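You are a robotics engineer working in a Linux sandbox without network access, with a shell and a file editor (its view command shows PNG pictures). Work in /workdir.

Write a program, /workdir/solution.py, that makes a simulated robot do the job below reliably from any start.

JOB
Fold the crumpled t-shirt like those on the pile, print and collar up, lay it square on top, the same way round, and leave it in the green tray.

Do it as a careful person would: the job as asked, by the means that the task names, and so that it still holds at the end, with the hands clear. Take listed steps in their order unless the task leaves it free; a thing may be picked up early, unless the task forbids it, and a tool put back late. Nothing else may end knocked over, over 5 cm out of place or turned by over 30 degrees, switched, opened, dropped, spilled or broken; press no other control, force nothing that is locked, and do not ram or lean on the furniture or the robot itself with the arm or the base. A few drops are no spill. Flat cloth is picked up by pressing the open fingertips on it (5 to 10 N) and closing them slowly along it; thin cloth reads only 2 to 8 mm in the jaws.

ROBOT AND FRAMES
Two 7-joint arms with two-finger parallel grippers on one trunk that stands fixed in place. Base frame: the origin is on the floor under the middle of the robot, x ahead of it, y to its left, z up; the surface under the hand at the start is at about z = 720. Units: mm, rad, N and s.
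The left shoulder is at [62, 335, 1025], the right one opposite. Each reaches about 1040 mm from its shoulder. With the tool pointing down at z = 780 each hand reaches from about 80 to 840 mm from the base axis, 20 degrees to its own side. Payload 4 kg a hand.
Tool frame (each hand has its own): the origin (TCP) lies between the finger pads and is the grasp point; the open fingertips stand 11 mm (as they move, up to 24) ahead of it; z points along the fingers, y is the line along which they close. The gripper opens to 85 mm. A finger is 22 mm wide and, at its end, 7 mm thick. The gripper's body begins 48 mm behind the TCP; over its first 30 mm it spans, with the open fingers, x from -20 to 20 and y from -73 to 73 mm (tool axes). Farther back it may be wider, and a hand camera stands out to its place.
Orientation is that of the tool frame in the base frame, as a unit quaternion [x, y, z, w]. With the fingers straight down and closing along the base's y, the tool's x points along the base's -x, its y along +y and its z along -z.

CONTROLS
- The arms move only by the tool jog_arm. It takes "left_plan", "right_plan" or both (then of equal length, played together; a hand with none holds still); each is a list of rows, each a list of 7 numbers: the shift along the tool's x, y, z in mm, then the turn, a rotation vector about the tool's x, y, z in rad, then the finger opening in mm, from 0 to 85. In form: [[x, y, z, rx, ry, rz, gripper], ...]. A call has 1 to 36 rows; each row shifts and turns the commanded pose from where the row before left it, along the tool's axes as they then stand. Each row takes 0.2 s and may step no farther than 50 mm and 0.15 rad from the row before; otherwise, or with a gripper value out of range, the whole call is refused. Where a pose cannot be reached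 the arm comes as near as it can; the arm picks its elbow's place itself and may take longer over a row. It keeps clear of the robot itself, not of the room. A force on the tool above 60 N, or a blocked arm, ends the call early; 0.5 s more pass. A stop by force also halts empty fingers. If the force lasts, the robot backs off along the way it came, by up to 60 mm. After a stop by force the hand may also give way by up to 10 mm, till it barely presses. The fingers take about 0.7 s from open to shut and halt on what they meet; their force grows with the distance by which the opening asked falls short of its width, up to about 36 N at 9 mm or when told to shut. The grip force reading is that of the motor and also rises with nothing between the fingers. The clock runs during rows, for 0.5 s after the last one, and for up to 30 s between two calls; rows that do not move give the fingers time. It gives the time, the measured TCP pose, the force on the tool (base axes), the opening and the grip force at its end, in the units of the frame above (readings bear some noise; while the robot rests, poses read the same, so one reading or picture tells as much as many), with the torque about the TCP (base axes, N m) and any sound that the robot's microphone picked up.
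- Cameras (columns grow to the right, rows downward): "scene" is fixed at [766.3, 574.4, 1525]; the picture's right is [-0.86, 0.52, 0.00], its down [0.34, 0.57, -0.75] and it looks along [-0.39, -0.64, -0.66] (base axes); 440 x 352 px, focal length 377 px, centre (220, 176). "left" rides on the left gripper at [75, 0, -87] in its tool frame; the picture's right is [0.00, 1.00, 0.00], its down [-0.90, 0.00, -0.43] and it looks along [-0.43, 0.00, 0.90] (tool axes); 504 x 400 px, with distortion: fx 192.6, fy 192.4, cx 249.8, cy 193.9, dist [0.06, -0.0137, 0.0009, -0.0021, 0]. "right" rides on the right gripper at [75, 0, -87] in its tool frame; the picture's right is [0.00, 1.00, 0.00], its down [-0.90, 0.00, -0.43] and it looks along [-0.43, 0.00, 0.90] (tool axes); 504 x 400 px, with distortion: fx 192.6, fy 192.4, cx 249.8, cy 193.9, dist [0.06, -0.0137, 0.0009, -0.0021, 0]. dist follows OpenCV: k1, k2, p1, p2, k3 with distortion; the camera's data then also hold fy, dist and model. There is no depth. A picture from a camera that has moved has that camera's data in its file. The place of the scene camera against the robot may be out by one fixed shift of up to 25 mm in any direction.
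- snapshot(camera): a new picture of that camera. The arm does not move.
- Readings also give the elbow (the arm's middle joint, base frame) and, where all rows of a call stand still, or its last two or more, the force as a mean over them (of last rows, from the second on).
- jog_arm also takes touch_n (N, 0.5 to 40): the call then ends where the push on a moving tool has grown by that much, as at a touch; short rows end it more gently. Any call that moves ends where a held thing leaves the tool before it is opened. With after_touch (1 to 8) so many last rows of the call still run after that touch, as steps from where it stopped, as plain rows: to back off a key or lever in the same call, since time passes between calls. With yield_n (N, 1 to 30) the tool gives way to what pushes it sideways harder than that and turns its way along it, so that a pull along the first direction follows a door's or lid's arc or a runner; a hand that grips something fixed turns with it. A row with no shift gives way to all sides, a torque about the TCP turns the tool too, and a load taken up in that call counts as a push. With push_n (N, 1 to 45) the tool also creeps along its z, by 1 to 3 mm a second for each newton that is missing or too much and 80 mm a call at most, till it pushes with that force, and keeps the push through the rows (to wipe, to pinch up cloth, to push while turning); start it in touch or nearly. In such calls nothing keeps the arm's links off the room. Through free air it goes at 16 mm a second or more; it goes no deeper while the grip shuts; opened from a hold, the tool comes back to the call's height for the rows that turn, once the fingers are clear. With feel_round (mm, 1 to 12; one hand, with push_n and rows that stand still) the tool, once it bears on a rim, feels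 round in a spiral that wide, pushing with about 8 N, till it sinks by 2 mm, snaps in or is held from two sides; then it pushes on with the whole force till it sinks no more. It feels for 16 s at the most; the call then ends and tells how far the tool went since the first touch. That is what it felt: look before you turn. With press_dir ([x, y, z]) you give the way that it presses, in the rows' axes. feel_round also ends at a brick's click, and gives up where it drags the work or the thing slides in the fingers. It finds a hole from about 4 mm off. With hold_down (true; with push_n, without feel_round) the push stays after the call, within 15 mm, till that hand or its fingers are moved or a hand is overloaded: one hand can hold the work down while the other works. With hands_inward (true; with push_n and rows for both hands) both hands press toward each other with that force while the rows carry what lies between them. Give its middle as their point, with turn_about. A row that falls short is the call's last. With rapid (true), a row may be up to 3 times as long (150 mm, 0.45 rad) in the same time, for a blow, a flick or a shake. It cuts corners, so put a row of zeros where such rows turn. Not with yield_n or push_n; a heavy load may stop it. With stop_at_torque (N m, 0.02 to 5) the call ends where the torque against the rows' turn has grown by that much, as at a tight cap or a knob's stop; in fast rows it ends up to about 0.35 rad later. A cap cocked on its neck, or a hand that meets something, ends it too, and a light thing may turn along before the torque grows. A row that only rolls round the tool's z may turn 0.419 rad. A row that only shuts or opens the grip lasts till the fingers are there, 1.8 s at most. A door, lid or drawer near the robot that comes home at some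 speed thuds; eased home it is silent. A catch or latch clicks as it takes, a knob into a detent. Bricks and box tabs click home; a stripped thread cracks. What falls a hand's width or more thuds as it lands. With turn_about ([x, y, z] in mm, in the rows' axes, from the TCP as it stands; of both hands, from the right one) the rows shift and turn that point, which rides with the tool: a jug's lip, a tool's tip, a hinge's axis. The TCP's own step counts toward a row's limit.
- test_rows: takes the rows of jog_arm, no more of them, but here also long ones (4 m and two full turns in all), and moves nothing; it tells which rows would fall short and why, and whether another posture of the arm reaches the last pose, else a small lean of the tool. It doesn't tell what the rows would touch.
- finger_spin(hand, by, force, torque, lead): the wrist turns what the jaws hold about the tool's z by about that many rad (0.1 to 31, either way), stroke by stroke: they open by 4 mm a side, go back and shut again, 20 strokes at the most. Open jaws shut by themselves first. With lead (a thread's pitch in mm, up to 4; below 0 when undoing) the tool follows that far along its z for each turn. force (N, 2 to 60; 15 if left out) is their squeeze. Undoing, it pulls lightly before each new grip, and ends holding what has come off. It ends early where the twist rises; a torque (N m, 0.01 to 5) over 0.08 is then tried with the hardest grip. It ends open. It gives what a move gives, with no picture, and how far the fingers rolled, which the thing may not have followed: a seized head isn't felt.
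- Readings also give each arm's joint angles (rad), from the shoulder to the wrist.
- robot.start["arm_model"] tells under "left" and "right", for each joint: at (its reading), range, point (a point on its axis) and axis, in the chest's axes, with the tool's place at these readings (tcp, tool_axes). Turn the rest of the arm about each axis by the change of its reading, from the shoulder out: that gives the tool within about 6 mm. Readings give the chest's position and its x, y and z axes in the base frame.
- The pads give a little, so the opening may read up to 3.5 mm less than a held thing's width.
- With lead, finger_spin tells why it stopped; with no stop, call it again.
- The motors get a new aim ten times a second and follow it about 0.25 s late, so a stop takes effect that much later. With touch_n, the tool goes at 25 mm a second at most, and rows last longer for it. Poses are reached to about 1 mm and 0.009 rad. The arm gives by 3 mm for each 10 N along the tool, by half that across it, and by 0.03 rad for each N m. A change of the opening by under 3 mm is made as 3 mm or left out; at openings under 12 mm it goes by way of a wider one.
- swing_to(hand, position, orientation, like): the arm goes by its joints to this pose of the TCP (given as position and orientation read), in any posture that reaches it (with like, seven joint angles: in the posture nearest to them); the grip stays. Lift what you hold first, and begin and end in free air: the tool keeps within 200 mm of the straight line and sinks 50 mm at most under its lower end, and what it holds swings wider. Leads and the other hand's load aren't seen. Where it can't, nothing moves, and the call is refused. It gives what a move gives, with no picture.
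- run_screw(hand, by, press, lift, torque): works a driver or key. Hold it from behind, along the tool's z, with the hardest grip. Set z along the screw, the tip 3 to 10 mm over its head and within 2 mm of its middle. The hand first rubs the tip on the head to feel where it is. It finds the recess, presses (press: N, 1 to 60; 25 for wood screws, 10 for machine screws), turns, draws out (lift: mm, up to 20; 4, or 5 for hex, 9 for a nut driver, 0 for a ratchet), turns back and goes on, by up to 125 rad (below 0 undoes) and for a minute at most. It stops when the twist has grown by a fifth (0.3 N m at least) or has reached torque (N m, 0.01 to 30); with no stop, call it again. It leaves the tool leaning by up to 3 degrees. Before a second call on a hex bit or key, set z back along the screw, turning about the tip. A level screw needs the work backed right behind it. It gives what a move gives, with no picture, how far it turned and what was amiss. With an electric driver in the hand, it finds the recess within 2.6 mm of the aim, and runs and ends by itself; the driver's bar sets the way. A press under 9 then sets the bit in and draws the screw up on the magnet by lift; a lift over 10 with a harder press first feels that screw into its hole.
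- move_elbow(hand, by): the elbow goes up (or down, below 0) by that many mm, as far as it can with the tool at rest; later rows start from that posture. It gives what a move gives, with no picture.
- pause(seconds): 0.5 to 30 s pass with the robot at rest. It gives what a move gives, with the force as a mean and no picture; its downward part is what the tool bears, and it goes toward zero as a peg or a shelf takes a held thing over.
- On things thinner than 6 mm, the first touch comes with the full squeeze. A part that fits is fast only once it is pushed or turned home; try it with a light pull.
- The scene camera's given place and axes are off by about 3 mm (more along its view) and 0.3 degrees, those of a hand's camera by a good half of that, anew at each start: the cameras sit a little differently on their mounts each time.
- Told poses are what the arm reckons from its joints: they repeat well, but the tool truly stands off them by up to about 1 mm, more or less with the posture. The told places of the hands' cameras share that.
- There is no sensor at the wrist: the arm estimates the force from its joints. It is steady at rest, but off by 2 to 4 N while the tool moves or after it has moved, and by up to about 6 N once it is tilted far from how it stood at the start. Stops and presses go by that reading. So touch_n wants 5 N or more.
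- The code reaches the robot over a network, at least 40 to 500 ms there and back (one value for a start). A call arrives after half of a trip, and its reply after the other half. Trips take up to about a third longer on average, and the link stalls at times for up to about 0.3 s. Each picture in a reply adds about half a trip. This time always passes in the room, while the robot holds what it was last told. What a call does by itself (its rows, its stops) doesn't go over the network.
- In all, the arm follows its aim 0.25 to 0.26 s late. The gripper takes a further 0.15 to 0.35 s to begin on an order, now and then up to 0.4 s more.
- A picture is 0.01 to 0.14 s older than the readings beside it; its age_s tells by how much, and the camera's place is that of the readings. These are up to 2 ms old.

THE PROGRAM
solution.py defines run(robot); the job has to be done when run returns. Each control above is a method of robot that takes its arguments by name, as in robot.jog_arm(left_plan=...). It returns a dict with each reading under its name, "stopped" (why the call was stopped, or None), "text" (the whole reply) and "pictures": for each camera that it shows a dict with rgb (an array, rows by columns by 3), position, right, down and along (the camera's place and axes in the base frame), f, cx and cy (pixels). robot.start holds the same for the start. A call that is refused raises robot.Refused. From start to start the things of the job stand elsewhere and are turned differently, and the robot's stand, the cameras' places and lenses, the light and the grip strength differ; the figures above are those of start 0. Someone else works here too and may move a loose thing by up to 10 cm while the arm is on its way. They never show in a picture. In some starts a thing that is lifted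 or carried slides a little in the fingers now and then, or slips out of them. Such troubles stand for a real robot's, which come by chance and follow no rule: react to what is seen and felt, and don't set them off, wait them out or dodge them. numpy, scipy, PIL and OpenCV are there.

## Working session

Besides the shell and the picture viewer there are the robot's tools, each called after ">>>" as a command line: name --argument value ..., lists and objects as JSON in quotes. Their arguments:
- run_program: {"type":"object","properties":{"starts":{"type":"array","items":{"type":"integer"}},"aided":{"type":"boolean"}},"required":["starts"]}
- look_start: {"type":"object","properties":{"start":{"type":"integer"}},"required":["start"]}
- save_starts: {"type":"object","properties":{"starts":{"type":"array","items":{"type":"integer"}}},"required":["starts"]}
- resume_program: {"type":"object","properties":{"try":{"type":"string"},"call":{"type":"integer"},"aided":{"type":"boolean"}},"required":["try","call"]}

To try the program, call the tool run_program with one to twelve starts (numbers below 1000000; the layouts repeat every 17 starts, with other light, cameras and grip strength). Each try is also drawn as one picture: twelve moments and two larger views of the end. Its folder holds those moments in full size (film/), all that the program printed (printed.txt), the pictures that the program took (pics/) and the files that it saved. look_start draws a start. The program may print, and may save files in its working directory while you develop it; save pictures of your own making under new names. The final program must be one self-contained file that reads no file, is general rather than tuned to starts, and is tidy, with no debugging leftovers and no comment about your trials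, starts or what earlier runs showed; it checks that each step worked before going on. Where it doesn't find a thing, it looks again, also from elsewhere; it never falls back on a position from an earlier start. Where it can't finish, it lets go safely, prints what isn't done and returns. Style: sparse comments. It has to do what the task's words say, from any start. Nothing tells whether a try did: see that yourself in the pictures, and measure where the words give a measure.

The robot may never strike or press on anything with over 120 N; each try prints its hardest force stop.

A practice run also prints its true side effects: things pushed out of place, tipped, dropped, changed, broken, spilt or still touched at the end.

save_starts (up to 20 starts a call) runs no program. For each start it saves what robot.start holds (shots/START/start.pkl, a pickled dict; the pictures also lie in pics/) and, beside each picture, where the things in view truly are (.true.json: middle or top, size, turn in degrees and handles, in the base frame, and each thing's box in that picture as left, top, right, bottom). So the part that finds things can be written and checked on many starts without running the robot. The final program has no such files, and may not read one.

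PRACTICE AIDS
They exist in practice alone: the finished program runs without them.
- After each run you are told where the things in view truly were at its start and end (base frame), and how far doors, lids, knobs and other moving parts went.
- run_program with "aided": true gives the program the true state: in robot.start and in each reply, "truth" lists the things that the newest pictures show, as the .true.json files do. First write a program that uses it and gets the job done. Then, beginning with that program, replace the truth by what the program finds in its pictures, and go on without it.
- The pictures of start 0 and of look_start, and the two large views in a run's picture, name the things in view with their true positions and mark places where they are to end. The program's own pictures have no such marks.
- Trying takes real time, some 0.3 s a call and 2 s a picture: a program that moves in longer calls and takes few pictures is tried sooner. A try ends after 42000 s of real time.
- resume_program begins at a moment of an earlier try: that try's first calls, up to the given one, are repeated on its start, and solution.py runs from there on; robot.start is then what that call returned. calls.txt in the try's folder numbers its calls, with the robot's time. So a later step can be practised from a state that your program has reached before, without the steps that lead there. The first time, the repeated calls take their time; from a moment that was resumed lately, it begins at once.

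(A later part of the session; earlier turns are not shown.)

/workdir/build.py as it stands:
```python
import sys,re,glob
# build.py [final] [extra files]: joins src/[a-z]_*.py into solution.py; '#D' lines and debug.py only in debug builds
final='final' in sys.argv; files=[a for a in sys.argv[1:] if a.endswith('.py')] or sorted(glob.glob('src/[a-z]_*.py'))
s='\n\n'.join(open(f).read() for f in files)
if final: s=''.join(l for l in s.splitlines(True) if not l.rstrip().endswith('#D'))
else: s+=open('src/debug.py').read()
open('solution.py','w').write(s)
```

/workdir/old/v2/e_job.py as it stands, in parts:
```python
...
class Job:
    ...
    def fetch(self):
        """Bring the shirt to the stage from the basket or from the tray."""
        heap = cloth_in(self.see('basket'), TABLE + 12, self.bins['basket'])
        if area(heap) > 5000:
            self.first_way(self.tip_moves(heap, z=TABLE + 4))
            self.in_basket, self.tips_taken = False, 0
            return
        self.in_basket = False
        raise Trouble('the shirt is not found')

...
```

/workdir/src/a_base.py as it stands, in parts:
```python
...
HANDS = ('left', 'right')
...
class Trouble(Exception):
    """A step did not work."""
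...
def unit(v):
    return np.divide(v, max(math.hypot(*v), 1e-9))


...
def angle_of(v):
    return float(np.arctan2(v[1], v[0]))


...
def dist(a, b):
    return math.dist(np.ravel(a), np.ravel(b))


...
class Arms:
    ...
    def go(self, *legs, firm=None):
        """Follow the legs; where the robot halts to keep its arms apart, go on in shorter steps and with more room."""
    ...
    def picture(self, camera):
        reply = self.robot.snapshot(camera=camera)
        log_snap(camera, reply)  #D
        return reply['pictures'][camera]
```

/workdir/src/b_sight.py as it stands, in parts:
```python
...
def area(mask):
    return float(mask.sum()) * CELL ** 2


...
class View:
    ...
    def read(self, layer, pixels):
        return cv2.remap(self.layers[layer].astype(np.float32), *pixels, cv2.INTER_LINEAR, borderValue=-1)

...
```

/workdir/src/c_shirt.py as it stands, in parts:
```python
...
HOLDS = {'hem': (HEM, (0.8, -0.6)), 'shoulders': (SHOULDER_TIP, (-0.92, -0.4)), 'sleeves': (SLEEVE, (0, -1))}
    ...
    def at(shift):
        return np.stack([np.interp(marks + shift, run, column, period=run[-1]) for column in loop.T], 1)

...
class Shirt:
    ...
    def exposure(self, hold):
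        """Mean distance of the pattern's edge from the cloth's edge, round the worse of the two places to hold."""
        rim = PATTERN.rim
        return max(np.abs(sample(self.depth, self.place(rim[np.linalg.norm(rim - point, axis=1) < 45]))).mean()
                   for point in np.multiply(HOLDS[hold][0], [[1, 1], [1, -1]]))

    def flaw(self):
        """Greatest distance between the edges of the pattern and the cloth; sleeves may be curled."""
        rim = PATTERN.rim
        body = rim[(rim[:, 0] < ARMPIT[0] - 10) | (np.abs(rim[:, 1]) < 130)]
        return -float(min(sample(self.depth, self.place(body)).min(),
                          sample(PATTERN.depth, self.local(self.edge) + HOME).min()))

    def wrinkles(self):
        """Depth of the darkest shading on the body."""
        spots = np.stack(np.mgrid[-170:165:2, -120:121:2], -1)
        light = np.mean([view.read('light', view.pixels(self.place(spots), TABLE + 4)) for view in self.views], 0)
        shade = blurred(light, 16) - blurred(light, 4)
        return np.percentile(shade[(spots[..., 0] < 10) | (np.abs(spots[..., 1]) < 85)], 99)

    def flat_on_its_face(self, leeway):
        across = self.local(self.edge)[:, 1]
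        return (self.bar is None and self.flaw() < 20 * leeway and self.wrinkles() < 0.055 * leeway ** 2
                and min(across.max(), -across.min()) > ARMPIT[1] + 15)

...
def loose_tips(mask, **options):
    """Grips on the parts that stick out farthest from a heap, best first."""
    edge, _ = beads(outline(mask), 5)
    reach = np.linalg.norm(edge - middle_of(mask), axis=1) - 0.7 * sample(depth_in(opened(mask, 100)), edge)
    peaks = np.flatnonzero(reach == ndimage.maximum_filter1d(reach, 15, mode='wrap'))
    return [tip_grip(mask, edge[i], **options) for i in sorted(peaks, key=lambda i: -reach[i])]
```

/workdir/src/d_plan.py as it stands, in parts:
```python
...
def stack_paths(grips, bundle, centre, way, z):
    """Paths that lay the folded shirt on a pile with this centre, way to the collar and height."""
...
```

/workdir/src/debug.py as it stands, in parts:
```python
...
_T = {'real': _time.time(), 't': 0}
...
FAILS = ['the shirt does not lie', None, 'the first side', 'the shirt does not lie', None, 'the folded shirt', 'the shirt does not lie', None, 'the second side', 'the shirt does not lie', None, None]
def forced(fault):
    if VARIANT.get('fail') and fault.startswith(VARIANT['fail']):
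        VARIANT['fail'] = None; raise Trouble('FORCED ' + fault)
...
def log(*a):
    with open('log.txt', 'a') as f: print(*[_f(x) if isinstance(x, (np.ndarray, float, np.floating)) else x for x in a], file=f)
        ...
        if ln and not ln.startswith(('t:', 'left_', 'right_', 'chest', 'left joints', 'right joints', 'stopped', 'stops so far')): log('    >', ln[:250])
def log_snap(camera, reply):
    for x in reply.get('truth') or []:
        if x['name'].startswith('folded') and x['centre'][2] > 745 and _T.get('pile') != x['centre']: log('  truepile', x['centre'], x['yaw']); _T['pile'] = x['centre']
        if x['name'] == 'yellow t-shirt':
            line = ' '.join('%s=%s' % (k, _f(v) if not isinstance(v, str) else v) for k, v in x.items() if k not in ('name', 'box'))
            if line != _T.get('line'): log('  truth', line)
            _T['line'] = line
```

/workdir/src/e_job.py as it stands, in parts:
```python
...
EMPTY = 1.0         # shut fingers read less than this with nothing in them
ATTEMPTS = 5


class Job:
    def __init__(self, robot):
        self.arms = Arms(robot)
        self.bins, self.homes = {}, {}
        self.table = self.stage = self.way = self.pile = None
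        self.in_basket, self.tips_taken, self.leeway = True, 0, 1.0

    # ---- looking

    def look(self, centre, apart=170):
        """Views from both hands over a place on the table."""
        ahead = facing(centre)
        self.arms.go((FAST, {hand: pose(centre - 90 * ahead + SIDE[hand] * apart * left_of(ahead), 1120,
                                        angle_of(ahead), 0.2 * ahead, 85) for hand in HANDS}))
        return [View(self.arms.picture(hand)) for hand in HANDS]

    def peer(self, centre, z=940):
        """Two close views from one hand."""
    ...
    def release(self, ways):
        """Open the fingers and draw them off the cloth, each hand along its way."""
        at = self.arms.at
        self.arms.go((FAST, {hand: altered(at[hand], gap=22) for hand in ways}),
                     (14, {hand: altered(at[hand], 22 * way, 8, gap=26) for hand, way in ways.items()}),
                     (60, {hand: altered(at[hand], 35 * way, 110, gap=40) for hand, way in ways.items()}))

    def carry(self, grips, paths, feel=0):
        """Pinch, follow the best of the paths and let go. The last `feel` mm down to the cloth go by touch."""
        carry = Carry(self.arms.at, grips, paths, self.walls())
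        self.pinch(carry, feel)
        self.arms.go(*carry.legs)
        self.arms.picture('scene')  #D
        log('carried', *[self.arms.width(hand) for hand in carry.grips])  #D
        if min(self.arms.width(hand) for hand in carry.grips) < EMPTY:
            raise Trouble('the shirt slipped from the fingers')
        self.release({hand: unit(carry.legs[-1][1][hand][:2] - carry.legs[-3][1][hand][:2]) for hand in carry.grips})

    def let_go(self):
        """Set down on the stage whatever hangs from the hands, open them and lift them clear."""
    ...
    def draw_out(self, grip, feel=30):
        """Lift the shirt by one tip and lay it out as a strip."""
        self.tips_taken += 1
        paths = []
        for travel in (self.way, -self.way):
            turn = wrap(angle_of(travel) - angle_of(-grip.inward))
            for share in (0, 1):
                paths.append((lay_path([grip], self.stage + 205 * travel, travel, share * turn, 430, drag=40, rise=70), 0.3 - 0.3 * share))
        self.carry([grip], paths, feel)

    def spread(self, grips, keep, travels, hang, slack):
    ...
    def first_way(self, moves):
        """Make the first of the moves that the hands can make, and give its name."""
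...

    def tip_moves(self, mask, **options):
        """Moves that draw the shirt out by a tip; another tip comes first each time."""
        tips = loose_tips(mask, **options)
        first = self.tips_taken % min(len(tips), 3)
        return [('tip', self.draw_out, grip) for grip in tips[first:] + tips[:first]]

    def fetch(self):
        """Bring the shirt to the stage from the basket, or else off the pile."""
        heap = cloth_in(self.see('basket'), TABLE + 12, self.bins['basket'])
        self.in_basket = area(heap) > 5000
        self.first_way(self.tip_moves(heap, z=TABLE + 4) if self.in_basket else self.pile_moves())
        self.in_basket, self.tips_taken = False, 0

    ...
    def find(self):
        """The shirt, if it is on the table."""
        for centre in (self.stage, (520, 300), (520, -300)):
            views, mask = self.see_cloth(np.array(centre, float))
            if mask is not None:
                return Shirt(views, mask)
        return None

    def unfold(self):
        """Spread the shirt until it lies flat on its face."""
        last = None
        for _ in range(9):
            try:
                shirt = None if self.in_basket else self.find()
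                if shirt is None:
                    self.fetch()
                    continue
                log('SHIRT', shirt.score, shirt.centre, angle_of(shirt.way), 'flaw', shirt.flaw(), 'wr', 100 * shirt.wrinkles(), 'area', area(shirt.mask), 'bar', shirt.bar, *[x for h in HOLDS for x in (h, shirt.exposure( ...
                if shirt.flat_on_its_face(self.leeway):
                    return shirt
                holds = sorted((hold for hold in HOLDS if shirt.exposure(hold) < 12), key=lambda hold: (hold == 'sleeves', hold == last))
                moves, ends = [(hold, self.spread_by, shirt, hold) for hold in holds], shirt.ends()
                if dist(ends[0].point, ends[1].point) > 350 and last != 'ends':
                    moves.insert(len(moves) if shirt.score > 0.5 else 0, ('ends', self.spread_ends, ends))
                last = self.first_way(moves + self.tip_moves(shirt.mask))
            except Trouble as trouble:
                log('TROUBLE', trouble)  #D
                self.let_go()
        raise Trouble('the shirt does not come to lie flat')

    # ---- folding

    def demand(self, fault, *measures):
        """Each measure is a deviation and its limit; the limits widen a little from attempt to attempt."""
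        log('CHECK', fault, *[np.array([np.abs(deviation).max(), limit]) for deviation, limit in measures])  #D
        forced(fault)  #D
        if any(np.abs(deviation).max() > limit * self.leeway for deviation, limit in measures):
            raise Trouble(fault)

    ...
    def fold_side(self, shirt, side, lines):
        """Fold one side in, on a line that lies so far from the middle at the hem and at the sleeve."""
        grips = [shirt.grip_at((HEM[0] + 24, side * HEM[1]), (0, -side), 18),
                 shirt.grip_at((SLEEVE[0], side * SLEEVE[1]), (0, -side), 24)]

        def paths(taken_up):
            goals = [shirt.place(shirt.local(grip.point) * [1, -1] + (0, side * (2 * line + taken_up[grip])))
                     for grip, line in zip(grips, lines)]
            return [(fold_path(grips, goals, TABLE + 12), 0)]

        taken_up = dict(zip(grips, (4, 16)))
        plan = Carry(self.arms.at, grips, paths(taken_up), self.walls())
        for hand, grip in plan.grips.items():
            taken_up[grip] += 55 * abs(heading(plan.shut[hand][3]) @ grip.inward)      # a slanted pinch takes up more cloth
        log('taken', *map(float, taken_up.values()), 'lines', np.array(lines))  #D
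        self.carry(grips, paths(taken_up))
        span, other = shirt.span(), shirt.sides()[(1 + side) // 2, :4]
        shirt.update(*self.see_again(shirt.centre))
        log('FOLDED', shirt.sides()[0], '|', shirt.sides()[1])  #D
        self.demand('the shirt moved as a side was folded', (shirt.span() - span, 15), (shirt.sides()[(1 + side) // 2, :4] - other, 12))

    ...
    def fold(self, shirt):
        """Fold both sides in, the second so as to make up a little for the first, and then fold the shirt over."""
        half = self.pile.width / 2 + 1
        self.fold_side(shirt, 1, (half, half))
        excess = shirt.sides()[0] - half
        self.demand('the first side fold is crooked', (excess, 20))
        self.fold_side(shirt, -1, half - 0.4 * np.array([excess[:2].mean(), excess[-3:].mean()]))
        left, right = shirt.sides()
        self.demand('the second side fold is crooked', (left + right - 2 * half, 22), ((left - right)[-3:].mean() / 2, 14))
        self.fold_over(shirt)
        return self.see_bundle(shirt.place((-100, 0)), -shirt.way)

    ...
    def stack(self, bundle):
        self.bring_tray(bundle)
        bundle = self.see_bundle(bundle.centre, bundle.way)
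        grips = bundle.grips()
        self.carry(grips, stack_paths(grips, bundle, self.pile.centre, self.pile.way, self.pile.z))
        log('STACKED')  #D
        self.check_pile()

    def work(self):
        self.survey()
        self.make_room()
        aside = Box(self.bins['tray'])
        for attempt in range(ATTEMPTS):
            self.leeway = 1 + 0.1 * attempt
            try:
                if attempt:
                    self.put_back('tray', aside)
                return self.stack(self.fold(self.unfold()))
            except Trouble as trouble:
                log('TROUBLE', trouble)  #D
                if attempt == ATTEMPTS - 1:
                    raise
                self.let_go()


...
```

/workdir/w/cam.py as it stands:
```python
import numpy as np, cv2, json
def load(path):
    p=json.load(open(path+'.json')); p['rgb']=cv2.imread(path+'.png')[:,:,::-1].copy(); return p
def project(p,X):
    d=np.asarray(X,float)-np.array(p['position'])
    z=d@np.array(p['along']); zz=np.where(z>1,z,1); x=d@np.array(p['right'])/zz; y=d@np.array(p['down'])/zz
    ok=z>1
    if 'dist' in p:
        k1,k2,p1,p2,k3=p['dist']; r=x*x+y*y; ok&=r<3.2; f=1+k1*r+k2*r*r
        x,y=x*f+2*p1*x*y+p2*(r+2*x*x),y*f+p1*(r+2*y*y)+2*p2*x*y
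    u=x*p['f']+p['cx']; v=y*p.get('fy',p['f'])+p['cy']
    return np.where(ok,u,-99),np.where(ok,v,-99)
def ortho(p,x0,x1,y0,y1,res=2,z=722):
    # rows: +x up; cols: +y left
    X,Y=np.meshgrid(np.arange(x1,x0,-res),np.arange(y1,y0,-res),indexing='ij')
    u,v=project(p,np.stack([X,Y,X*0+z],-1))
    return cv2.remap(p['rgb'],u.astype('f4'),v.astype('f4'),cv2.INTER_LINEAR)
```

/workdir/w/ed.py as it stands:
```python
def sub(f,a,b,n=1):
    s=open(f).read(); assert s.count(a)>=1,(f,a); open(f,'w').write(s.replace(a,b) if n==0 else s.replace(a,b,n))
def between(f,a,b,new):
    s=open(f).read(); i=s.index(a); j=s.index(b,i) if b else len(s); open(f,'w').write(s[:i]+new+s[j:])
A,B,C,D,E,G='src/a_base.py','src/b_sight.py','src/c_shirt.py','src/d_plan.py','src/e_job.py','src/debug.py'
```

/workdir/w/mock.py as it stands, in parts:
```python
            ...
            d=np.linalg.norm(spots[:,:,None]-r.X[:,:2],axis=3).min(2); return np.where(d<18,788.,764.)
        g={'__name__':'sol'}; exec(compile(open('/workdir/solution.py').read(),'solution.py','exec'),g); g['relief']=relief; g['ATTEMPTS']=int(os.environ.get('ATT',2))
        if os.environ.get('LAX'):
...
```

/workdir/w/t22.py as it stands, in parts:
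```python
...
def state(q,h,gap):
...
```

```bash
cd /workdir && cat > w/p2.py <<'EOF'
exec(open('w/ed.py').read())
sub(E,"ATTEMPTS = 5\n","PATIENCE = 1100     # s after which nothing more is begun\n")
sub(E,"self.in_basket, self.tips_taken, self.leeway = True, 0, 1.0","self.in_basket, self.used_tips, self.leeway = True, [], 1.0")
sub(E,'''        self.tips_taken += 1
        paths = []''','''        paths = []''')
sub(E,'''        self.carry([grip], paths, feel)
''','''        self.used_tips.append(grip.point)
        self.carry([grip], paths, feel)
        self.used_tips = [min((self.arms.at[hand] for hand in HANDS), key=lambda p: p[2])[:2]]
''')
between(E,"    def tip_moves(","    def fetch(",'''    def tip_moves(self, mask, **options):
        """Moves that draw the shirt out by a tip; one that has just been held or missed comes last."""
        tips = sorted(loose_tips(mask, **options), key=lambda tip: sum(dist(tip.point, used) < 90 for used in self.used_tips))
        return [('tip', self.draw_out, tip) for tip in tips]

''')
sub(E,"self.in_basket, self.tips_taken = False, 0","self.in_basket = False")
between(E,"    def unfold(self):","    # ---- folding",'''    def spreading_moves(self, shirt, made, idle):
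        """Moves in the order of their promise, after those made, of which the last `idle` changed nothing."""
        holds = [hold for hold in HOLDS if shirt.exposure(hold) < (18 if shirt.flaw() < 30 else 12) and idle < (1 if hold == made[-1] else 3)]
        holds.sort(key=lambda hold: (hold == 'sleeves', hold == made[-1]))
        moves, ends = [(hold, self.spread_by, shirt, hold) for hold in holds], shirt.ends()
        log('ends', dist(ends[0].point, ends[1].point), 'idle', idle)  #D
        if made[-1] != 'ends' and dist(ends[0].point, ends[1].point) > (300 if made[-2:] == ['tip', 'tip'] else 350):
            moves.insert(len(moves) if shirt.score > 0.5 else 0, ('ends', self.spread_ends, ends))
        return moves + self.tip_moves(shirt.mask)

    def unfold(self):
        """Spread the shirt until it lies flat on its face."""
        made, before, idle = ['tip'], 0, 0
        while self.has_time():
            try:
                shirt = None if self.in_basket else self.find()
                if shirt is None:
                    self.fetch()
                    continue
                log('SHIRT', shirt.score, shirt.centre, angle_of(shirt.way), 'flaw', shirt.flaw(), 'wr', 100 * shirt.wrinkles(), 'area', area(shirt.mask), 'bar', shirt.bar, *[x for h in HOLDS for x in (h, shirt.exposure(h))])  #D
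                if shirt.flat_on_its_face(np.clip(0.75 + 0.04 * len(made), 1, 1.4)):
                    return shirt
                idle, before = (idle + 1) * (abs(area(shirt.mask) - before) < 0.04 * before), area(shirt.mask)
                made.append(self.first_way(self.spreading_moves(shirt, made, idle)))
            except Trouble as trouble:
                log('TROUBLE', trouble)  #D
                self.let_go()
        raise Trouble('the shirt does not come to lie flat')

''')
sub(E,"    # ---- looking\n","""    def has_time(self):
        return self.arms.state['t'] < PATIENCE

    # ---- looking
""")
sub(E,'''        for attempt in range(ATTEMPTS):
            self.leeway = 1 + 0.1 * attempt
''','''        for attempt in itertools.count():
            self.leeway = 1 + 0.1 * min(attempt, 4)
''')
sub(E,"                if attempt == ATTEMPTS - 1:","                if not self.has_time() or ENOUGH:  #D\n                    raise  #D\n                if not self.has_time():")
sub(E,"taken_up = dict(zip(grips, (4, 16)))","taken_up = dict(zip(grips, (0, 10) if side < 0 else (-6, 2)))")
sub(E,"half = self.pile.width / 2 + 1","half = self.pile.width / 2")
sub(E,"half - 0.4 * np.array","half - 0.55 * np.array")
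sub(E,"        self.arms.go(*carry.legs)\n","        if STACKING: self.arms.go(*carry.legs[:2]); self.arms.picture('scene'); self.arms.go(*carry.legs[2:7]); [self.arms.picture(c) for c in ('scene', *HANDS)]; self.arms.go(carry.legs[7]); self.arms.picture('scene'); carry.legs = [carry.legs[7]] + carry.legs[7:]  #D\n        self.arms.go(*carry.legs)\n")
sub(E,"        self.carry(grips, stack_paths(","        self.peer(bundle.centre, 920); STACKING.append(1)  #D\n        self.carry(grips, stack_paths(")
sub(E,"        log('STACKED')  #D","        log('STACKED'); STACKING.clear(); ENOUGH.append(1)  #D")
between(G,"FAILS =","def forced","FAILS = [None]\nSTACKING, ENOUGH = [], []\nPATIENCE = 420\n")
sub(G,"    log_snap_x","",1) if False else None
sub(G,"def log_snap(camera, reply):\n","def log_snap(camera, reply):\n    _T['pic'] = _T.get('pic', 0) + 1; log('  pic', _T['pic'], camera)\n")
EOF
python3 w/p2.py; grep -n "taken_up\[grip\]\|2 \* line" src/e_job.py
```

```text
338:            goals = [shirt.place(shirt.local(grip.point) * [1, -1] + (0, side * (2 * line + taken_up[grip])))
345:            taken_up[grip] += 55 * abs(heading(plan.shut[hand][3]) @ grip.inward)      # a slanted pinch takes up more cloth
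```

```bash
cd /workdir && cat > w/p3.py <<'EOF'
exec(open('w/ed.py').read())
sub(E,"taken_up = dict(zip(grips, (0, 10) if side < 0 else (-6, 2)))","taken_up = dict(zip(grips, (-2, 6)))")
sub(E,"half = self.pile.width / 2","half = self.pile.width / 2 - 1")
sub(E,'''        self.carry([grip], paths, feel)
        self.used_tips = [min((self.arms.at[hand] for hand in HANDS), key=lambda p: p[2])[:2]]
''','''        self.used_tips = self.carry([grip], paths, feel)
''')
sub(E,'''"""Pinch, follow the best of the paths and let go. The last `feel` mm down to the cloth go by touch."""''','''"""Pinch, follow the best of the paths, let go and tell where. The last `feel` mm down to the cloth go by touch."""''')
sub(E,'''        self.release({hand: unit(carry.legs[-1][1][hand][:2] - carry.legs[-3][1][hand][:2]) for hand in carry.grips})
''','''        earlier, end = carry.legs[-3][1], carry.legs[-1][1]
        self.release({hand: unit(end[hand][:2] - earlier[hand][:2]) for hand in end})
        return [p[:2] for p in end.values()]
''')
EOF
python3 w/p3.py; python3 build.py; cat w/mall.sh; cat w/sv.py | head -20; cat w/mock0.py | head -60
```

```text
cd /workdir; export OMP_NUM_THREADS=1 OPENBLAS_NUM_THREADS=1
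echo ${@:-$(seq 0 16)} | tr ' ' '\n' | xargs -P2 -I{} sh -c 'python3 w/mock.py {} > /tmp/mock{}.txt 2>&1'
for n in ${@:-$(seq 0 16)}; do grep -v 'MOCK short' /tmp/mock$n.txt | tail -4; echo "   short: $(grep -c 'MOCK short' /tmp/mock$n.txt)" $(grep -E '^(VARIANT|arrange|DOCK|stage|MOVE|TROUBLE|SWING)' /tmp/mock/$n/log.txt | cut -c1-50 | sed 's/MOVE //' | tr '\n' ',') ; done
import glob,pickle,sys
sys.path.insert(0,'/workdir/w')
from cam import load
def folder(n): return glob.glob(f'/workdir/runs/00[56]_start{n}')[0]
def names(n):
    f=sorted(x[:-4] for x in glob.glob(folder(n)+'/pics/*.png') if '/000_' not in x)
    return dict(zip(['sl','sr','b1','t1','b2','t2'],f))
def pics(n): return {k:load(v) for k,v in names(n).items()}
def truth(n): return pickle.load(open(folder(n)+'/T.pkl','rb'))
if __name__=='__main__':
    print(*[names(int(n))[k]+'.png' for n in sys.argv[2:] for k in sys.argv[1].split(',')])
import sys,pickle,json,runpy,os,copy; sys.path.insert(0,'/workdir/w')
from kin import *
class Robot:
    class Refused(Exception): pass
    def __init__(s,n):
        s.start=pickle.load(open(f'/workdir/shots/{n}/start.pkl','rb')); s.K={h:Kin(s.start,h) for h in ('left','right')}; s.q={h:s.K[h].at for h in s.K}
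        s.truth=sum([json.load(open(f'/workdir/shots/{n}/pics/000_{c}.true.json'))['things'] for c in ('scene','left','right')],[])
        s.start['truth']=s.truth; s.t=0; s.w={'left':85,'right':85}
    def reply(s):
        L={'t':round(s.t,1),'stopped':None,'text':'','pictures':{}}
        for h in s.K:
            p,R,P,_=s.K[h].fk(s.q[h]); L.update({h+'_position':p.round(1).tolist(),h+'_orientation':Rot.from_matrix(R).as_quat().tolist(),h+'_contact_force':[0,0,0],h+'_width':max(4,s.w[h]),h+'_grip_force':0,h+'_joint angles':s.q[h].tolist(),h+'_elbow':P[3].tolist()})
        return L
    def jog_arm(s,left_plan=None,right_plan=None,rapid=False,**kw):
        if left_plan and right_plan: assert len(left_plan)==len(right_plan)
        for h,P in (('left',left_plan),('right',right_plan)):
            if not P: continue
            assert len(P)<=36; json.dumps(P)
            p,R,_,_=s.K[h].fk(s.q[h]); k=3 if rapid else 1; worst=0
            for r in P:
                assert np.linalg.norm(r[:3])<=50*k and np.linalg.norm(r[3:6])<=(.419 if abs(r[3])+abs(r[4])<1e-9 and k==1 else .15*k) and 0<=r[6]<=85,r
                p=p+R@np.array(r[:3]); R=R@rv(r[3:6]); s.q[h],e,a,_=s.K[h].ik(s.q[h],p,R,6); worst=max(worst,e+300*a); s.w[h]=r[6]
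            if worst>3: print('MOCK short',h,round(worst),p.round(),s.q[h].round(2))
        s.t+=.2*len(left_plan or right_plan)+.7
        return s.reply()
    def move_elbow(s,hand,by):
        K=s.K[hand]; q=s.q[hand]; p,R,P,A=K.fk(q); z0=P[3,2]
        for _ in range(60):
            p0,_,P,A=K.fk(q); J=np.vstack([np.cross(A,p0-P).T/300,A.T]); n=np.linalg.svd(J)[2][-1]
            c=[K.ik(q+d*n,p,R,2)[0] for d in (.03,-.03)]; z=[K.fk(x)[2][3,2] for x in c]
            if max(z)<=P[3,2] or P[3,2]>z0+by: break
            q=c[int(np.argmax(z))]
        s.q[hand]=q; s.t+=1.5; return s.reply()
    def swing_to(s,hand,position,orientation,like):
        json.dumps([position,orientation,like]); s.q[hand]=s.K[hand].ik(np.array(like),np.array(position),Rot.from_quat(orientation).as_matrix(),60)[0]; s.t+=4; return s.reply()
    def pause(s,seconds): s.t+=seconds; return s.reply()
    def snapshot(s,camera):
        s.t+=.3
        x=[t for t in s.truth if t['name']=='yellow t-shirt']
        h=max(s.K,key=lambda h:(s.w[h]<10,s.K[h].fk(s.q[h])[0][2])); p=s.K[h].fk(s.q[h])[0]
        for t in x:
            if s.w[h]<10: t['own_corners']=(p+np.array([[30,40,-200],[0,-40,-250],[0,0,-300],[-40,0,-280]])).tolist()
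            else: t['own_corners']=[[400,150,724],[400,-150,724],[700,-200,724],[700,200,724]]
        return {'stopped':None,'text':'','pictures':{camera:s.start['pictures'][camera]},'truth':s.truth}
if __name__=='__main__':
    os.makedirs('/tmp/mock',exist_ok=True); os.chdir('/tmp/mock')
    for n in sys.argv[1:]:
        r=Robot(int(n)); runpy.run_path('/workdir/solution.py')['run'](r); print('start',n,'mock time',round(r.t,1))
```

```bash
cd /workdir && ls runs/005_start17 runs/006_start3* 2>/dev/null | head; ls runs | tr '\n' ' '; sed -i "s/g\['ATTEMPTS'\]=int(os.environ.get('ATT',2))/g['PATIENCE']=int(os.environ.get('PAT',400))/" w/mock.py; time LAX=2.5 bash w/mall.sh 0 2 2>&1 | cut -c1-700
```

```text
runs/005_start17:
T.pkl
calls.txt
film.png
log.txt
printed.txt
solution.py

runs/006_start30:
T.pkl
002_start0 003_start10 003_start14 003_start4 003_start5 003_start6 003_start8 004_start0 004_start1 004_start10 004_start11 004_start14 004_start15 004_start16 004_start4 004_start5 004_start6 004_start8 004_start9 005_start17 005_start18 005_start19 005_start20 005_start21 005_start22 005_start23 005_start24 005_start25 006_start26 006_start27 006_start28 006_start29 006_start30 006_start31 006_start32 006_start33 007_start34 007_start35 007_start36 007_start37 007_start38 007_start39 007_start40 007_start41 007_start42 007_start44 007_start46 007_start47 008_start51 008_start52 008_start53 008_start54 008_start55 008_start56 008_start58 008_start59 008_start60 008_start62 008_start64 008_start66 009_start1 010_start68 010_start69 010_start70 010_start71 010_start73 010_start74 010_start76 010_start78 010_start79 010_start80 010_start81 010_start83 011_start100 011_start101 011_start86 011_start87 011_start88 011_start89 011_start90 011_start92 011_start94 011_start97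 011_start98 011_start99 Not done: the shirt is not folded neatly on the pile; no print shows on the folded shirt.
layout 0 sim 212 real 37 cloth in pile frame [-94. -99.] [110. 104.] gap 57 basket off [ 0. -0.] [ 0. -0.] MB 218
   short: 0 VARIANT {'fail': None},arrange 68 24,stage 70 200 460 0.00 -1.57 tray 0.00 0.00,tip,ends,shoulders,hem,DOCK 400 -200 -0.80,TROUBLE no print shows on the folded shirt,
layout 2 sim 198 real 45 cloth in pile frame [-104.  -98.] [ 96. 106.] gap 79 basket off [-0. -0.] [1. 0.] MB 235
   short: 0 VARIANT {'fail': None},arrange 122 26,stage 210 350 484 -108 -1.75 tray 0.00 0.00,tip,ends,shoulders,DOCK 400 -320 -0.80,
real	0m45.514s
user	1m21.372s
sys	0m1.319s
```

```bash
cd /workdir && rm -rf /tmp/variants /tmp/mock && mkdir -p old/v5 && cp -r src solution.py old/v5/
```

```text
(no output)
```

>>> run_program --starts '[102,103,105,106,107,109,110,111,113,115,117,118]' --aided true

```text
start 102: the program ran to its end; ended at 256 s after 169 calls; force stops 0; side effects: none; picture: runs/012_start102/film.png
truly, at the start (base frame, mm): shirt tray top [645.0, -444.0, 724.0], turned 38.0 degrees; yellow t-shirt middle [432.0, 206.0, 755.0], its own corners (two of the hem, then the upper outer ends) [[421.0, 106.0, 729.0], [464.0, 188.0, 725.0], [523.0, 247.0, 730.0], [333.0, 205.0, 725.0]], the middle of its top edge [435.0, 305.0, 730.0], 22% lying open; folded yellow t-shirt middle [646.0, -452.0, 754.0], turned 39.0 degrees; washing basket middle [426.0, 208.0, 742.0], turned -111.0 degrees; folded yellow t-shirt middle [654.0, -445.0, 734.0], turned 37.0 degrees; green tray middle [645.0, -444.0, 750.0], turned 38.0 degrees
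truly, at the end (base frame, mm): shirt tray top [648.0, -443.0, 724.0], turned 39.0 degrees; yellow t-shirt middle [659.0, -466.0, 778.0], its own corners (two of the hem, then the upper outer ends) [[574.0, -404.0, 775.0], [616.0, -372.0, 774.0], [637.0, -477.0, 789.0], [656.0, -507.0, 774.0]], the middle of its top edge [598.0, -404.0, 771.0], 29% lying open; folded yellow t-shirt middle [649.0, -451.0, 754.0], turned 40.0 degrees; folded yellow t-shirt middle [657.0, -444.0, 734.0], turned 37.0 degrees; green tray middle [648.0, -443.0, 750.0], turned 39.0 degrees; washing basket middle [427.0, 209.0, 742.0], turned -110.0 degrees

start 103: the program ran to its end; ended at 298 s after 156 calls; force stops 0; side effects: none; picture: runs/012_start103/film.png
truly, at the start (base frame, mm): shirt tray top [728.0, -159.0, 724.0], turned 79.0 degrees; yellow t-shirt middle [376.0, 440.0, 755.0], its own corners (two of the hem, then the upper outer ends) [[383.0, 339.0, 729.0], [411.0, 428.0, 725.0], [458.0, 497.0, 730.0], [279.0, 421.0, 725.0]], the middle of its top edge [361.0, 538.0, 730.0], 23% lying open; washing basket middle [370.0, 441.0, 742.0], turned -100.0 degrees; folded yellow t-shirt middle [734.0, -165.0, 754.0], turned 80.0 degrees; folded yellow t-shirt middle [731.0, -157.0, 734.0], turned 78.0 degrees; green tray middle [728.0, -159.0, 750.0], turned 79.0 degrees
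truly, at the end (base frame, mm): yellow t-shirt middle [741.0, -157.0, 778.0], its own corners (two of the hem, then the upper outer ends) [[646.0, -179.0, 774.0], [650.0, -111.0, 774.0], [714.0, -146.0, 769.0], [764.0, -187.0, 777.0]], the middle of its top edge [650.0, -147.0, 772.0], 28% lying open; washing basket middle [370.0, 441.0, 742.0], turned -100.0 degrees

start 105: the program ran to its end; ended at 313 s after 186 calls; force stops 0; side effects: none; picture: runs/012_start105/film.png
truly, at the start (base frame, mm): shirt tray top [613.0, 201.0, 724.0], turned 155.0 degrees; yellow t-shirt middle [404.0, 549.0, 755.0], its own corners (two of the hem, then the upper outer ends) [[431.0, 452.0, 729.0], [440.0, 544.0, 725.0], [473.0, 621.0, 730.0], [312.0, 512.0, 725.0]], the middle of its top edge [369.0, 642.0, 730.0], 22% lying open; washing basket middle [397.0, 549.0, 742.0], turned -89.0 degrees; folded yellow t-shirt middle [620.0, 205.0, 754.0], turned 156.0 degrees; folded yellow t-shirt middle [611.0, 207.0, 734.0], turned 154.0 degrees; green tray middle [613.0, 201.0, 750.0], turned 155.0 degrees
truly, at the end (base frame, mm): yellow t-shirt middle [631.0, 221.0, 777.0], its own corners (two of the hem, then the upper outer ends) [[623.0, 102.0, 773.0], [537.0, 136.0, 778.0], [606.0, 280.0, 774.0], [667.0, 239.0, 770.0]], the middle of its top edge [595.0, 143.0, 771.0], 32% lying open; washing basket middle [398.0, 553.0, 742.0], turned -90.0 degrees; folded yellow t-shirt middle [623.0, 204.0, 754.0], turned 156.0 degrees; folded yellow t-shirt middle [614.0, 205.0, 734.0], turned 153.0 degrees; green tray middle [617.0, 200.0, 750.0], turned 155.0 degrees
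Not done: the shirt is not folded neatly on the pile; the shirt does not lie neatly on the pile.

start 106: the program ran to its end; ended at 270 s after 170 calls; force stops 0; side effects: none; picture: runs/012_start106/film.png
truly, at the start (base frame, mm): shirt tray top [681.0, -376.0, 724.0], turned 16.0 degrees; yellow t-shirt middle [440.0, 353.0, 755.0], its own corners (two of the hem, then the upper outer ends) [[433.0, 253.0, 729.0], [473.0, 337.0, 725.0], [529.0, 398.0, 730.0], [341.0, 349.0, 725.0]], the middle of its top edge [439.0, 453.0, 730.0], 22% lying open; folded yellow t-shirt middle [679.0, -384.0, 754.0], turned 17.0 degrees; washing basket middle [434.0, 355.0, 742.0], turned -108.0 degrees; folded yellow t-shirt middle [680.0, -377.0, 734.0], turned 14.0 degrees; green tray middle [681.0, -376.0, 750.0], turned 16.0 degrees
truly, at the end (base frame, mm): yellow t-shirt middle [681.0, -394.0, 776.0], its own corners (two of the hem, then the upper outer ends) [[628.0, -315.0, 775.0], [694.0, -296.0, 774.0], [633.0, -380.0, 786.0], [673.0, -380.0, 769.0]], the middle of its top edge [656.0, -304.0, 772.0], 29% lying open; washing basket middle [436.0, 358.0, 742.0], turned -109.0 degrees; folded yellow t-shirt middle [680.0, -385.0, 754.0], turned 17.0 degrees; folded yellow t-shirt middle [681.0, -378.0, 734.0], turned 14.0 degrees; green tray middle [682.0, -377.0, 750.0], turned 15.0 degrees

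start 107: the program ran to its end; ended at 336 s after 184 calls; force stops 0; side effects: none; picture: runs/012_start107/film.png
truly, at the start (base frame, mm): shirt tray top [706.0, -485.0, 724.0], turned -71.0 degrees; yellow t-shirt middle [451.0, 217.0, 755.0], its own corners (two of the hem, then the upper outer ends) [[457.0, 116.0, 729.0], [485.0, 205.0, 725.0], [533.0, 273.0, 730.0], [353.0, 199.0, 725.0]], the middle of its top edge [436.0, 315.0, 730.0], 23% lying open; folded yellow t-shirt middle [699.0, -484.0, 754.0], turned -69.0 degrees; folded yellow t-shirt middle [706.0, -484.0, 734.0], turned -72.0 degrees; green tray middle [706.0, -485.0, 750.0], turned -71.0 degrees; washing basket middle [444.0, 218.0, 742.0], turned -101.0 degrees
truly, at the end (base frame, mm): shirt tray top [707.0, -483.0, 724.0], turned -71.0 degrees; yellow t-shirt middle [686.0, -485.0, 777.0], its own corners (two of the hem, then the upper outer ends) [[767.0, -416.0, 774.0], [791.0, -475.0, 781.0], [669.0, -523.0, 773.0], [638.0, -477.0, 770.0]], the middle of its top edge [767.0, -443.0, 771.0], 29% lying open; washing basket middle [445.0, 219.0, 742.0], turned -101.0 degrees; folded yellow t-shirt middle [699.0, -482.0, 754.0], turned -69.0 degrees; folded yellow t-shirt middle [707.0, -482.0, 734.0], turned -72.0 degrees; green tray middle [707.0, -483.0, 750.0], turned -71.0 degrees

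start 109: the program ran to its end; ended at 363 s after 183 calls; force stops 0; side effects: none; picture: runs/012_start109/film.png
truly, at the start (base frame, mm): shirt tray top [750.0, -343.0, 724.0], turned 56.0 degrees; yellow t-shirt middle [562.0, 127.0, 755.0], its own corners (two of the hem, then the upper outer ends) [[594.0, 31.0, 729.0], [598.0, 124.0, 725.0], [627.0, 202.0, 730.0], [473.0, 85.0, 725.0]], the middle of its top edge [523.0, 218.0, 730.0], 23% lying open; washing basket middle [556.0, 126.0, 742.0], turned -86.0 degrees; folded yellow t-shirt middle [753.0, -350.0, 754.0], turned 57.0 degrees; folded yellow t-shirt middle [757.0, -345.0, 734.0], turned 55.0 degrees; green tray middle [750.0, -343.0, 750.0], turned 56.0 degrees
truly, at the end (base frame, mm): yellow t-shirt middle [769.0, -350.0, 778.0], its own corners (two of the hem, then the upper outer ends) [[679.0, -332.0, 776.0], [705.0, -278.0, 778.0], [787.0, -290.0, 790.0], [766.0, -348.0, 769.0]], the middle of its top edge [688.0, -298.0, 777.0], 28% lying open; folded yellow t-shirt middle [758.0, -349.0, 754.0], turned 58.0 degrees; washing basket middle [558.0, 129.0, 742.0], turned -86.0 degrees; folded yellow t-shirt middle [762.0, -344.0, 734.0], turned 55.0 degrees; green tray middle [754.0, -342.0, 750.0], turned 57.0 degrees

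start 110: the program ran to its end; ended at 466 s after 239 calls; force stops 0; side effects: none; picture: runs/012_start110/film.png
truly, at the start (base frame, mm): shirt tray top [553.0, -288.0, 724.0], turned -66.0 degrees; yellow t-shirt middle [440.0, 339.0, 755.0], its own corners (two of the hem, then the upper outer ends) [[472.0, 244.0, 729.0], [476.0, 336.0, 725.0], [504.0, 415.0, 730.0], [350.0, 297.0, 725.0]], the middle of its top edge [400.0, 430.0, 730.0], 23% lying open; washing basket middle [433.0, 338.0, 742.0], turned -86.0 degrees; folded yellow t-shirt middle [545.0, -287.0, 754.0], turned -64.0 degrees; folded yellow t-shirt middle [552.0, -288.0, 734.0], turned -67.0 degrees; green tray middle [553.0, -288.0, 750.0], turned -66.0 degrees
truly, at the end (base frame, mm): shirt tray top [554.0, -292.0, 724.0], turned -66.0 degrees; yellow t-shirt middle [471.0, -52.0, 729.0], its own corners (two of the hem, then the upper outer ends) [[349.0, 152.0, 722.0], [622.0, 95.0, 726.0], [592.0, -106.0, 764.0], [281.0, -123.0, 721.0]], the middle of its top edge [460.0, -174.0, 743.0], 73% lying open; folded yellow t-shirt middle [547.0, -291.0, 754.0], turned -64.0 degrees; washing basket middle [433.0, 339.0, 742.0], turned -86.0 degrees; folded yellow t-shirt middle [554.0, -292.0, 734.0], turned -67.0 degrees; green tray middle [554.0, -292.0, 750.0], turned -66.0 degrees
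Not done: the shirt is not folded neatly on the pile; the shirt does not come to lie flat.

start 111: the program ran to its end; ended at 456 s after 240 calls; force stops 0; side effects: none; picture: runs/012_start111/film.png
truly, at the start (base frame, mm): shirt tray top [575.0, -421.0, 724.0], turned -108.0 degrees; yellow t-shirt middle [536.0, 170.0, 755.0], its own corners (two of the hem, then the upper outer ends) [[515.0, 71.0, 729.0], [565.0, 149.0, 725.0], [630.0, 202.0, 730.0], [437.0, 178.0, 725.0]], the middle of its top edge [547.0, 269.0, 730.0], 23% lying open; folded yellow t-shirt middle [570.0, -415.0, 754.0], turned -107.0 degrees; washing basket middle [529.0, 173.0, 742.0], turned -116.0 degrees; folded yellow t-shirt middle [571.0, -424.0, 734.0], turned -110.0 degrees; green tray middle [575.0, -421.0, 750.0], turned -108.0 degrees
truly, at the end (base frame, mm): shirt tray top [575.0, -421.0, 724.0], turned -108.0 degrees; yellow t-shirt middle [553.0, -60.0, 737.0], its own corners (two of the hem, then the upper outer ends) [[518.0, 47.0, 738.0], [553.0, -37.0, 737.0], [582.0, -221.0, 738.0], [576.0, -83.0, 736.0]], the middle of its top edge [561.0, -151.0, 721.0], 28% lying open; folded yellow t-shirt middle [570.0, -415.0, 754.0], turned -107.0 degrees; folded yellow t-shirt middle [571.0, -424.0, 734.0], turned -110.0 degrees; green tray middle [575.0, -421.0, 750.0], turned -108.0 degrees; washing basket middle [531.0, 173.0, 742.0], turned -117.0 degrees
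Not done: the shirt is not folded neatly on the pile; the shirt does not come to lie flat.

start 113: the program ran to its end; ended at 242 s after 156 calls; force stops 0; side effects: none; picture: runs/012_start113/film.png
truly, at the start (base frame, mm): shirt tray top [501.0, -169.0, 724.0], turned -63.0 degrees; yellow t-shirt middle [429.0, 493.0, 755.0], its own corners (two of the hem, then the upper outer ends) [[425.0, 392.0, 729.0], [462.0, 478.0, 725.0], [517.0, 541.0, 730.0], [330.0, 485.0, 725.0]], the middle of its top edge [424.0, 592.0, 730.0], 22% lying open; washing basket middle [423.0, 495.0, 742.0], turned -107.0 degrees; folded yellow t-shirt middle [493.0, -169.0, 754.0], turned -61.0 degrees; green tray middle [501.0, -169.0, 750.0], turned -63.0 degrees; folded yellow t-shirt middle [500.0, -171.0, 734.0], turned -64.0 degrees
truly, at the end (base frame, mm): yellow t-shirt middle [480.0, -175.0, 777.0], its own corners (two of the hem, then the upper outer ends) [[546.0, -90.0, 775.0], [588.0, -157.0, 779.0], [492.0, -133.0, 779.0], [449.0, -157.0, 770.0]], the middle of its top edge [559.0, -133.0, 771.0], 30% lying open; washing basket middle [423.0, 495.0, 742.0], turned -107.0 degrees; folded yellow t-shirt middle [494.0, -171.0, 754.0], turned -61.0 degrees; folded yellow t-shirt middle [501.0, -174.0, 734.0], turned -64.0 degrees; green tray middle [502.0, -172.0, 750.0], turned -62.0 degrees

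start 115: the program ran to its end; ended at 365 s after 178 calls; force stops 0; side effects: none; picture: runs/012_start115/film.png
truly, at the start (base frame, mm): shirt tray top [661.0, -395.0, 724.0], turned -67.0 degrees; yellow t-shirt middle [656.0, 257.0, 755.0], its own corners (two of the hem, then the upper outer ends) [[638.0, 157.0, 729.0], [686.0, 237.0, 725.0], [749.0, 291.0, 730.0], [557.0, 263.0, 725.0]], the middle of its top edge [665.0, 355.0, 730.0], 22% lying open; folded yellow t-shirt middle [654.0, -393.0, 754.0], turned -66.0 degrees; folded yellow t-shirt middle [661.0, -394.0, 734.0], turned -69.0 degrees; green tray middle [661.0, -395.0, 750.0], turned -67.0 degrees; washing basket middle [650.0, 259.0, 742.0], turned -115.0 degrees
truly, at the end (base frame, mm): yellow t-shirt middle [646.0, -417.0, 777.0], its own corners (two of the hem, then the upper outer ends) [[702.0, -376.0, 776.0], [764.0, -453.0, 769.0], [643.0, -426.0, 770.0], [636.0, -368.0, 774.0]], the middle of its top edge [744.0, -395.0, 769.0], 30% lying open; folded yellow t-shirt middle [651.0, -396.0, 754.0], turned -67.0 degrees; folded yellow t-shirt middle [659.0, -395.0, 734.0], turned -69.0 degrees; green tray middle [661.0, -396.0, 750.0], turned -67.0 degrees; washing basket middle [651.0, 260.0, 742.0], turned -114.0 degrees
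Not done: the shirt is not folded neatly on the pile; the shirt does not lie neatly on the pile.

start 117: the program ran to its end; ended at 454 s after 231 calls; force stops 0; side effects: none; picture: runs/012_start117/film.png
truly, at the start (base frame, mm): shirt tray top [656.0, -745.0, 724.0], turned 99.0 degrees; yellow t-shirt middle [525.0, 125.0, 755.0], its own corners (two of the hem, then the upper outer ends) [[513.0, 24.0, 729.0], [557.0, 106.0, 725.0], [616.0, 165.0, 730.0], [426.0, 124.0, 725.0]], the middle of its top edge [528.0, 224.0, 730.0], 23% lying open; washing basket middle [519.0, 127.0, 742.0], turned -111.0 degrees; folded yellow t-shirt middle [663.0, -748.0, 754.0], turned 101.0 degrees
truly, at the end (base frame, mm): shirt tray top [656.0, -745.0, 724.0], turned 99.0 degrees; yellow t-shirt middle [607.0, -130.0, 728.0], its own corners (two of the hem, then the upper outer ends) [[724.0, 73.0, 726.0], [554.0, -55.0, 722.0], [696.0, -243.0, 742.0], [454.0, -26.0, 727.0]], the middle of its top edge [512.0, -237.0, 722.0], 59% lying open; washing basket middle [519.0, 125.0, 742.0], turned -111.0 degrees
Not done: the shirt is not folded neatly on the pile; the shirt does not come to lie flat.

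start 118: the program ran to its end; ended at 342 s after 179 calls; force stops 0; side effects: none; picture: runs/012_start118/film.png
truly, at the start (base frame, mm): shirt tray top [616.0, -455.0, 724.0], turned -22.0 degrees; yellow t-shirt middle [500.0, 209.0, 755.0], its own corners (two of the hem, then the upper outer ends) [[527.0, 112.0, 729.0], [536.0, 204.0, 725.0], [569.0, 281.0, 730.0], [408.0, 171.0, 725.0]], the middle of its top edge [465.0, 302.0, 730.0], 23% lying open; washing basket middle [493.0, 208.0, 742.0], turned -89.0 degrees; folded yellow t-shirt middle [610.0, -460.0, 754.0], turned -21.0 degrees; folded yellow t-shirt middle [618.0, -461.0, 734.0], turned -23.0 degrees; green tray middle [616.0, -455.0, 750.0], turned -22.0 degrees
truly, at the end (base frame, mm): shirt tray top [619.0, -456.0, 724.0], turned -22.0 degrees; yellow t-shirt middle [611.0, -470.0, 777.0], its own corners (two of the hem, then the upper outer ends) [[601.0, -365.0, 775.0], [674.0, -390.0, 774.0], [666.0, -496.0, 773.0], [574.0, -477.0, 770.0]], the middle of its top edge [644.0, -388.0, 770.0], 30% lying open; folded yellow t-shirt middle [613.0, -461.0, 754.0], turned -21.0 degrees; folded yellow t-shirt middle [622.0, -462.0, 734.0], turned -23.0 degrees; green tray middle [619.0, -456.0, 750.0], turned -22.0 degrees; washing basket middle [494.0, 213.0, 742.0], turned -89.0 degrees
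Not done: the shirt is not folded neatly on the pile; the shirt does not lie neatly on the pile.
```

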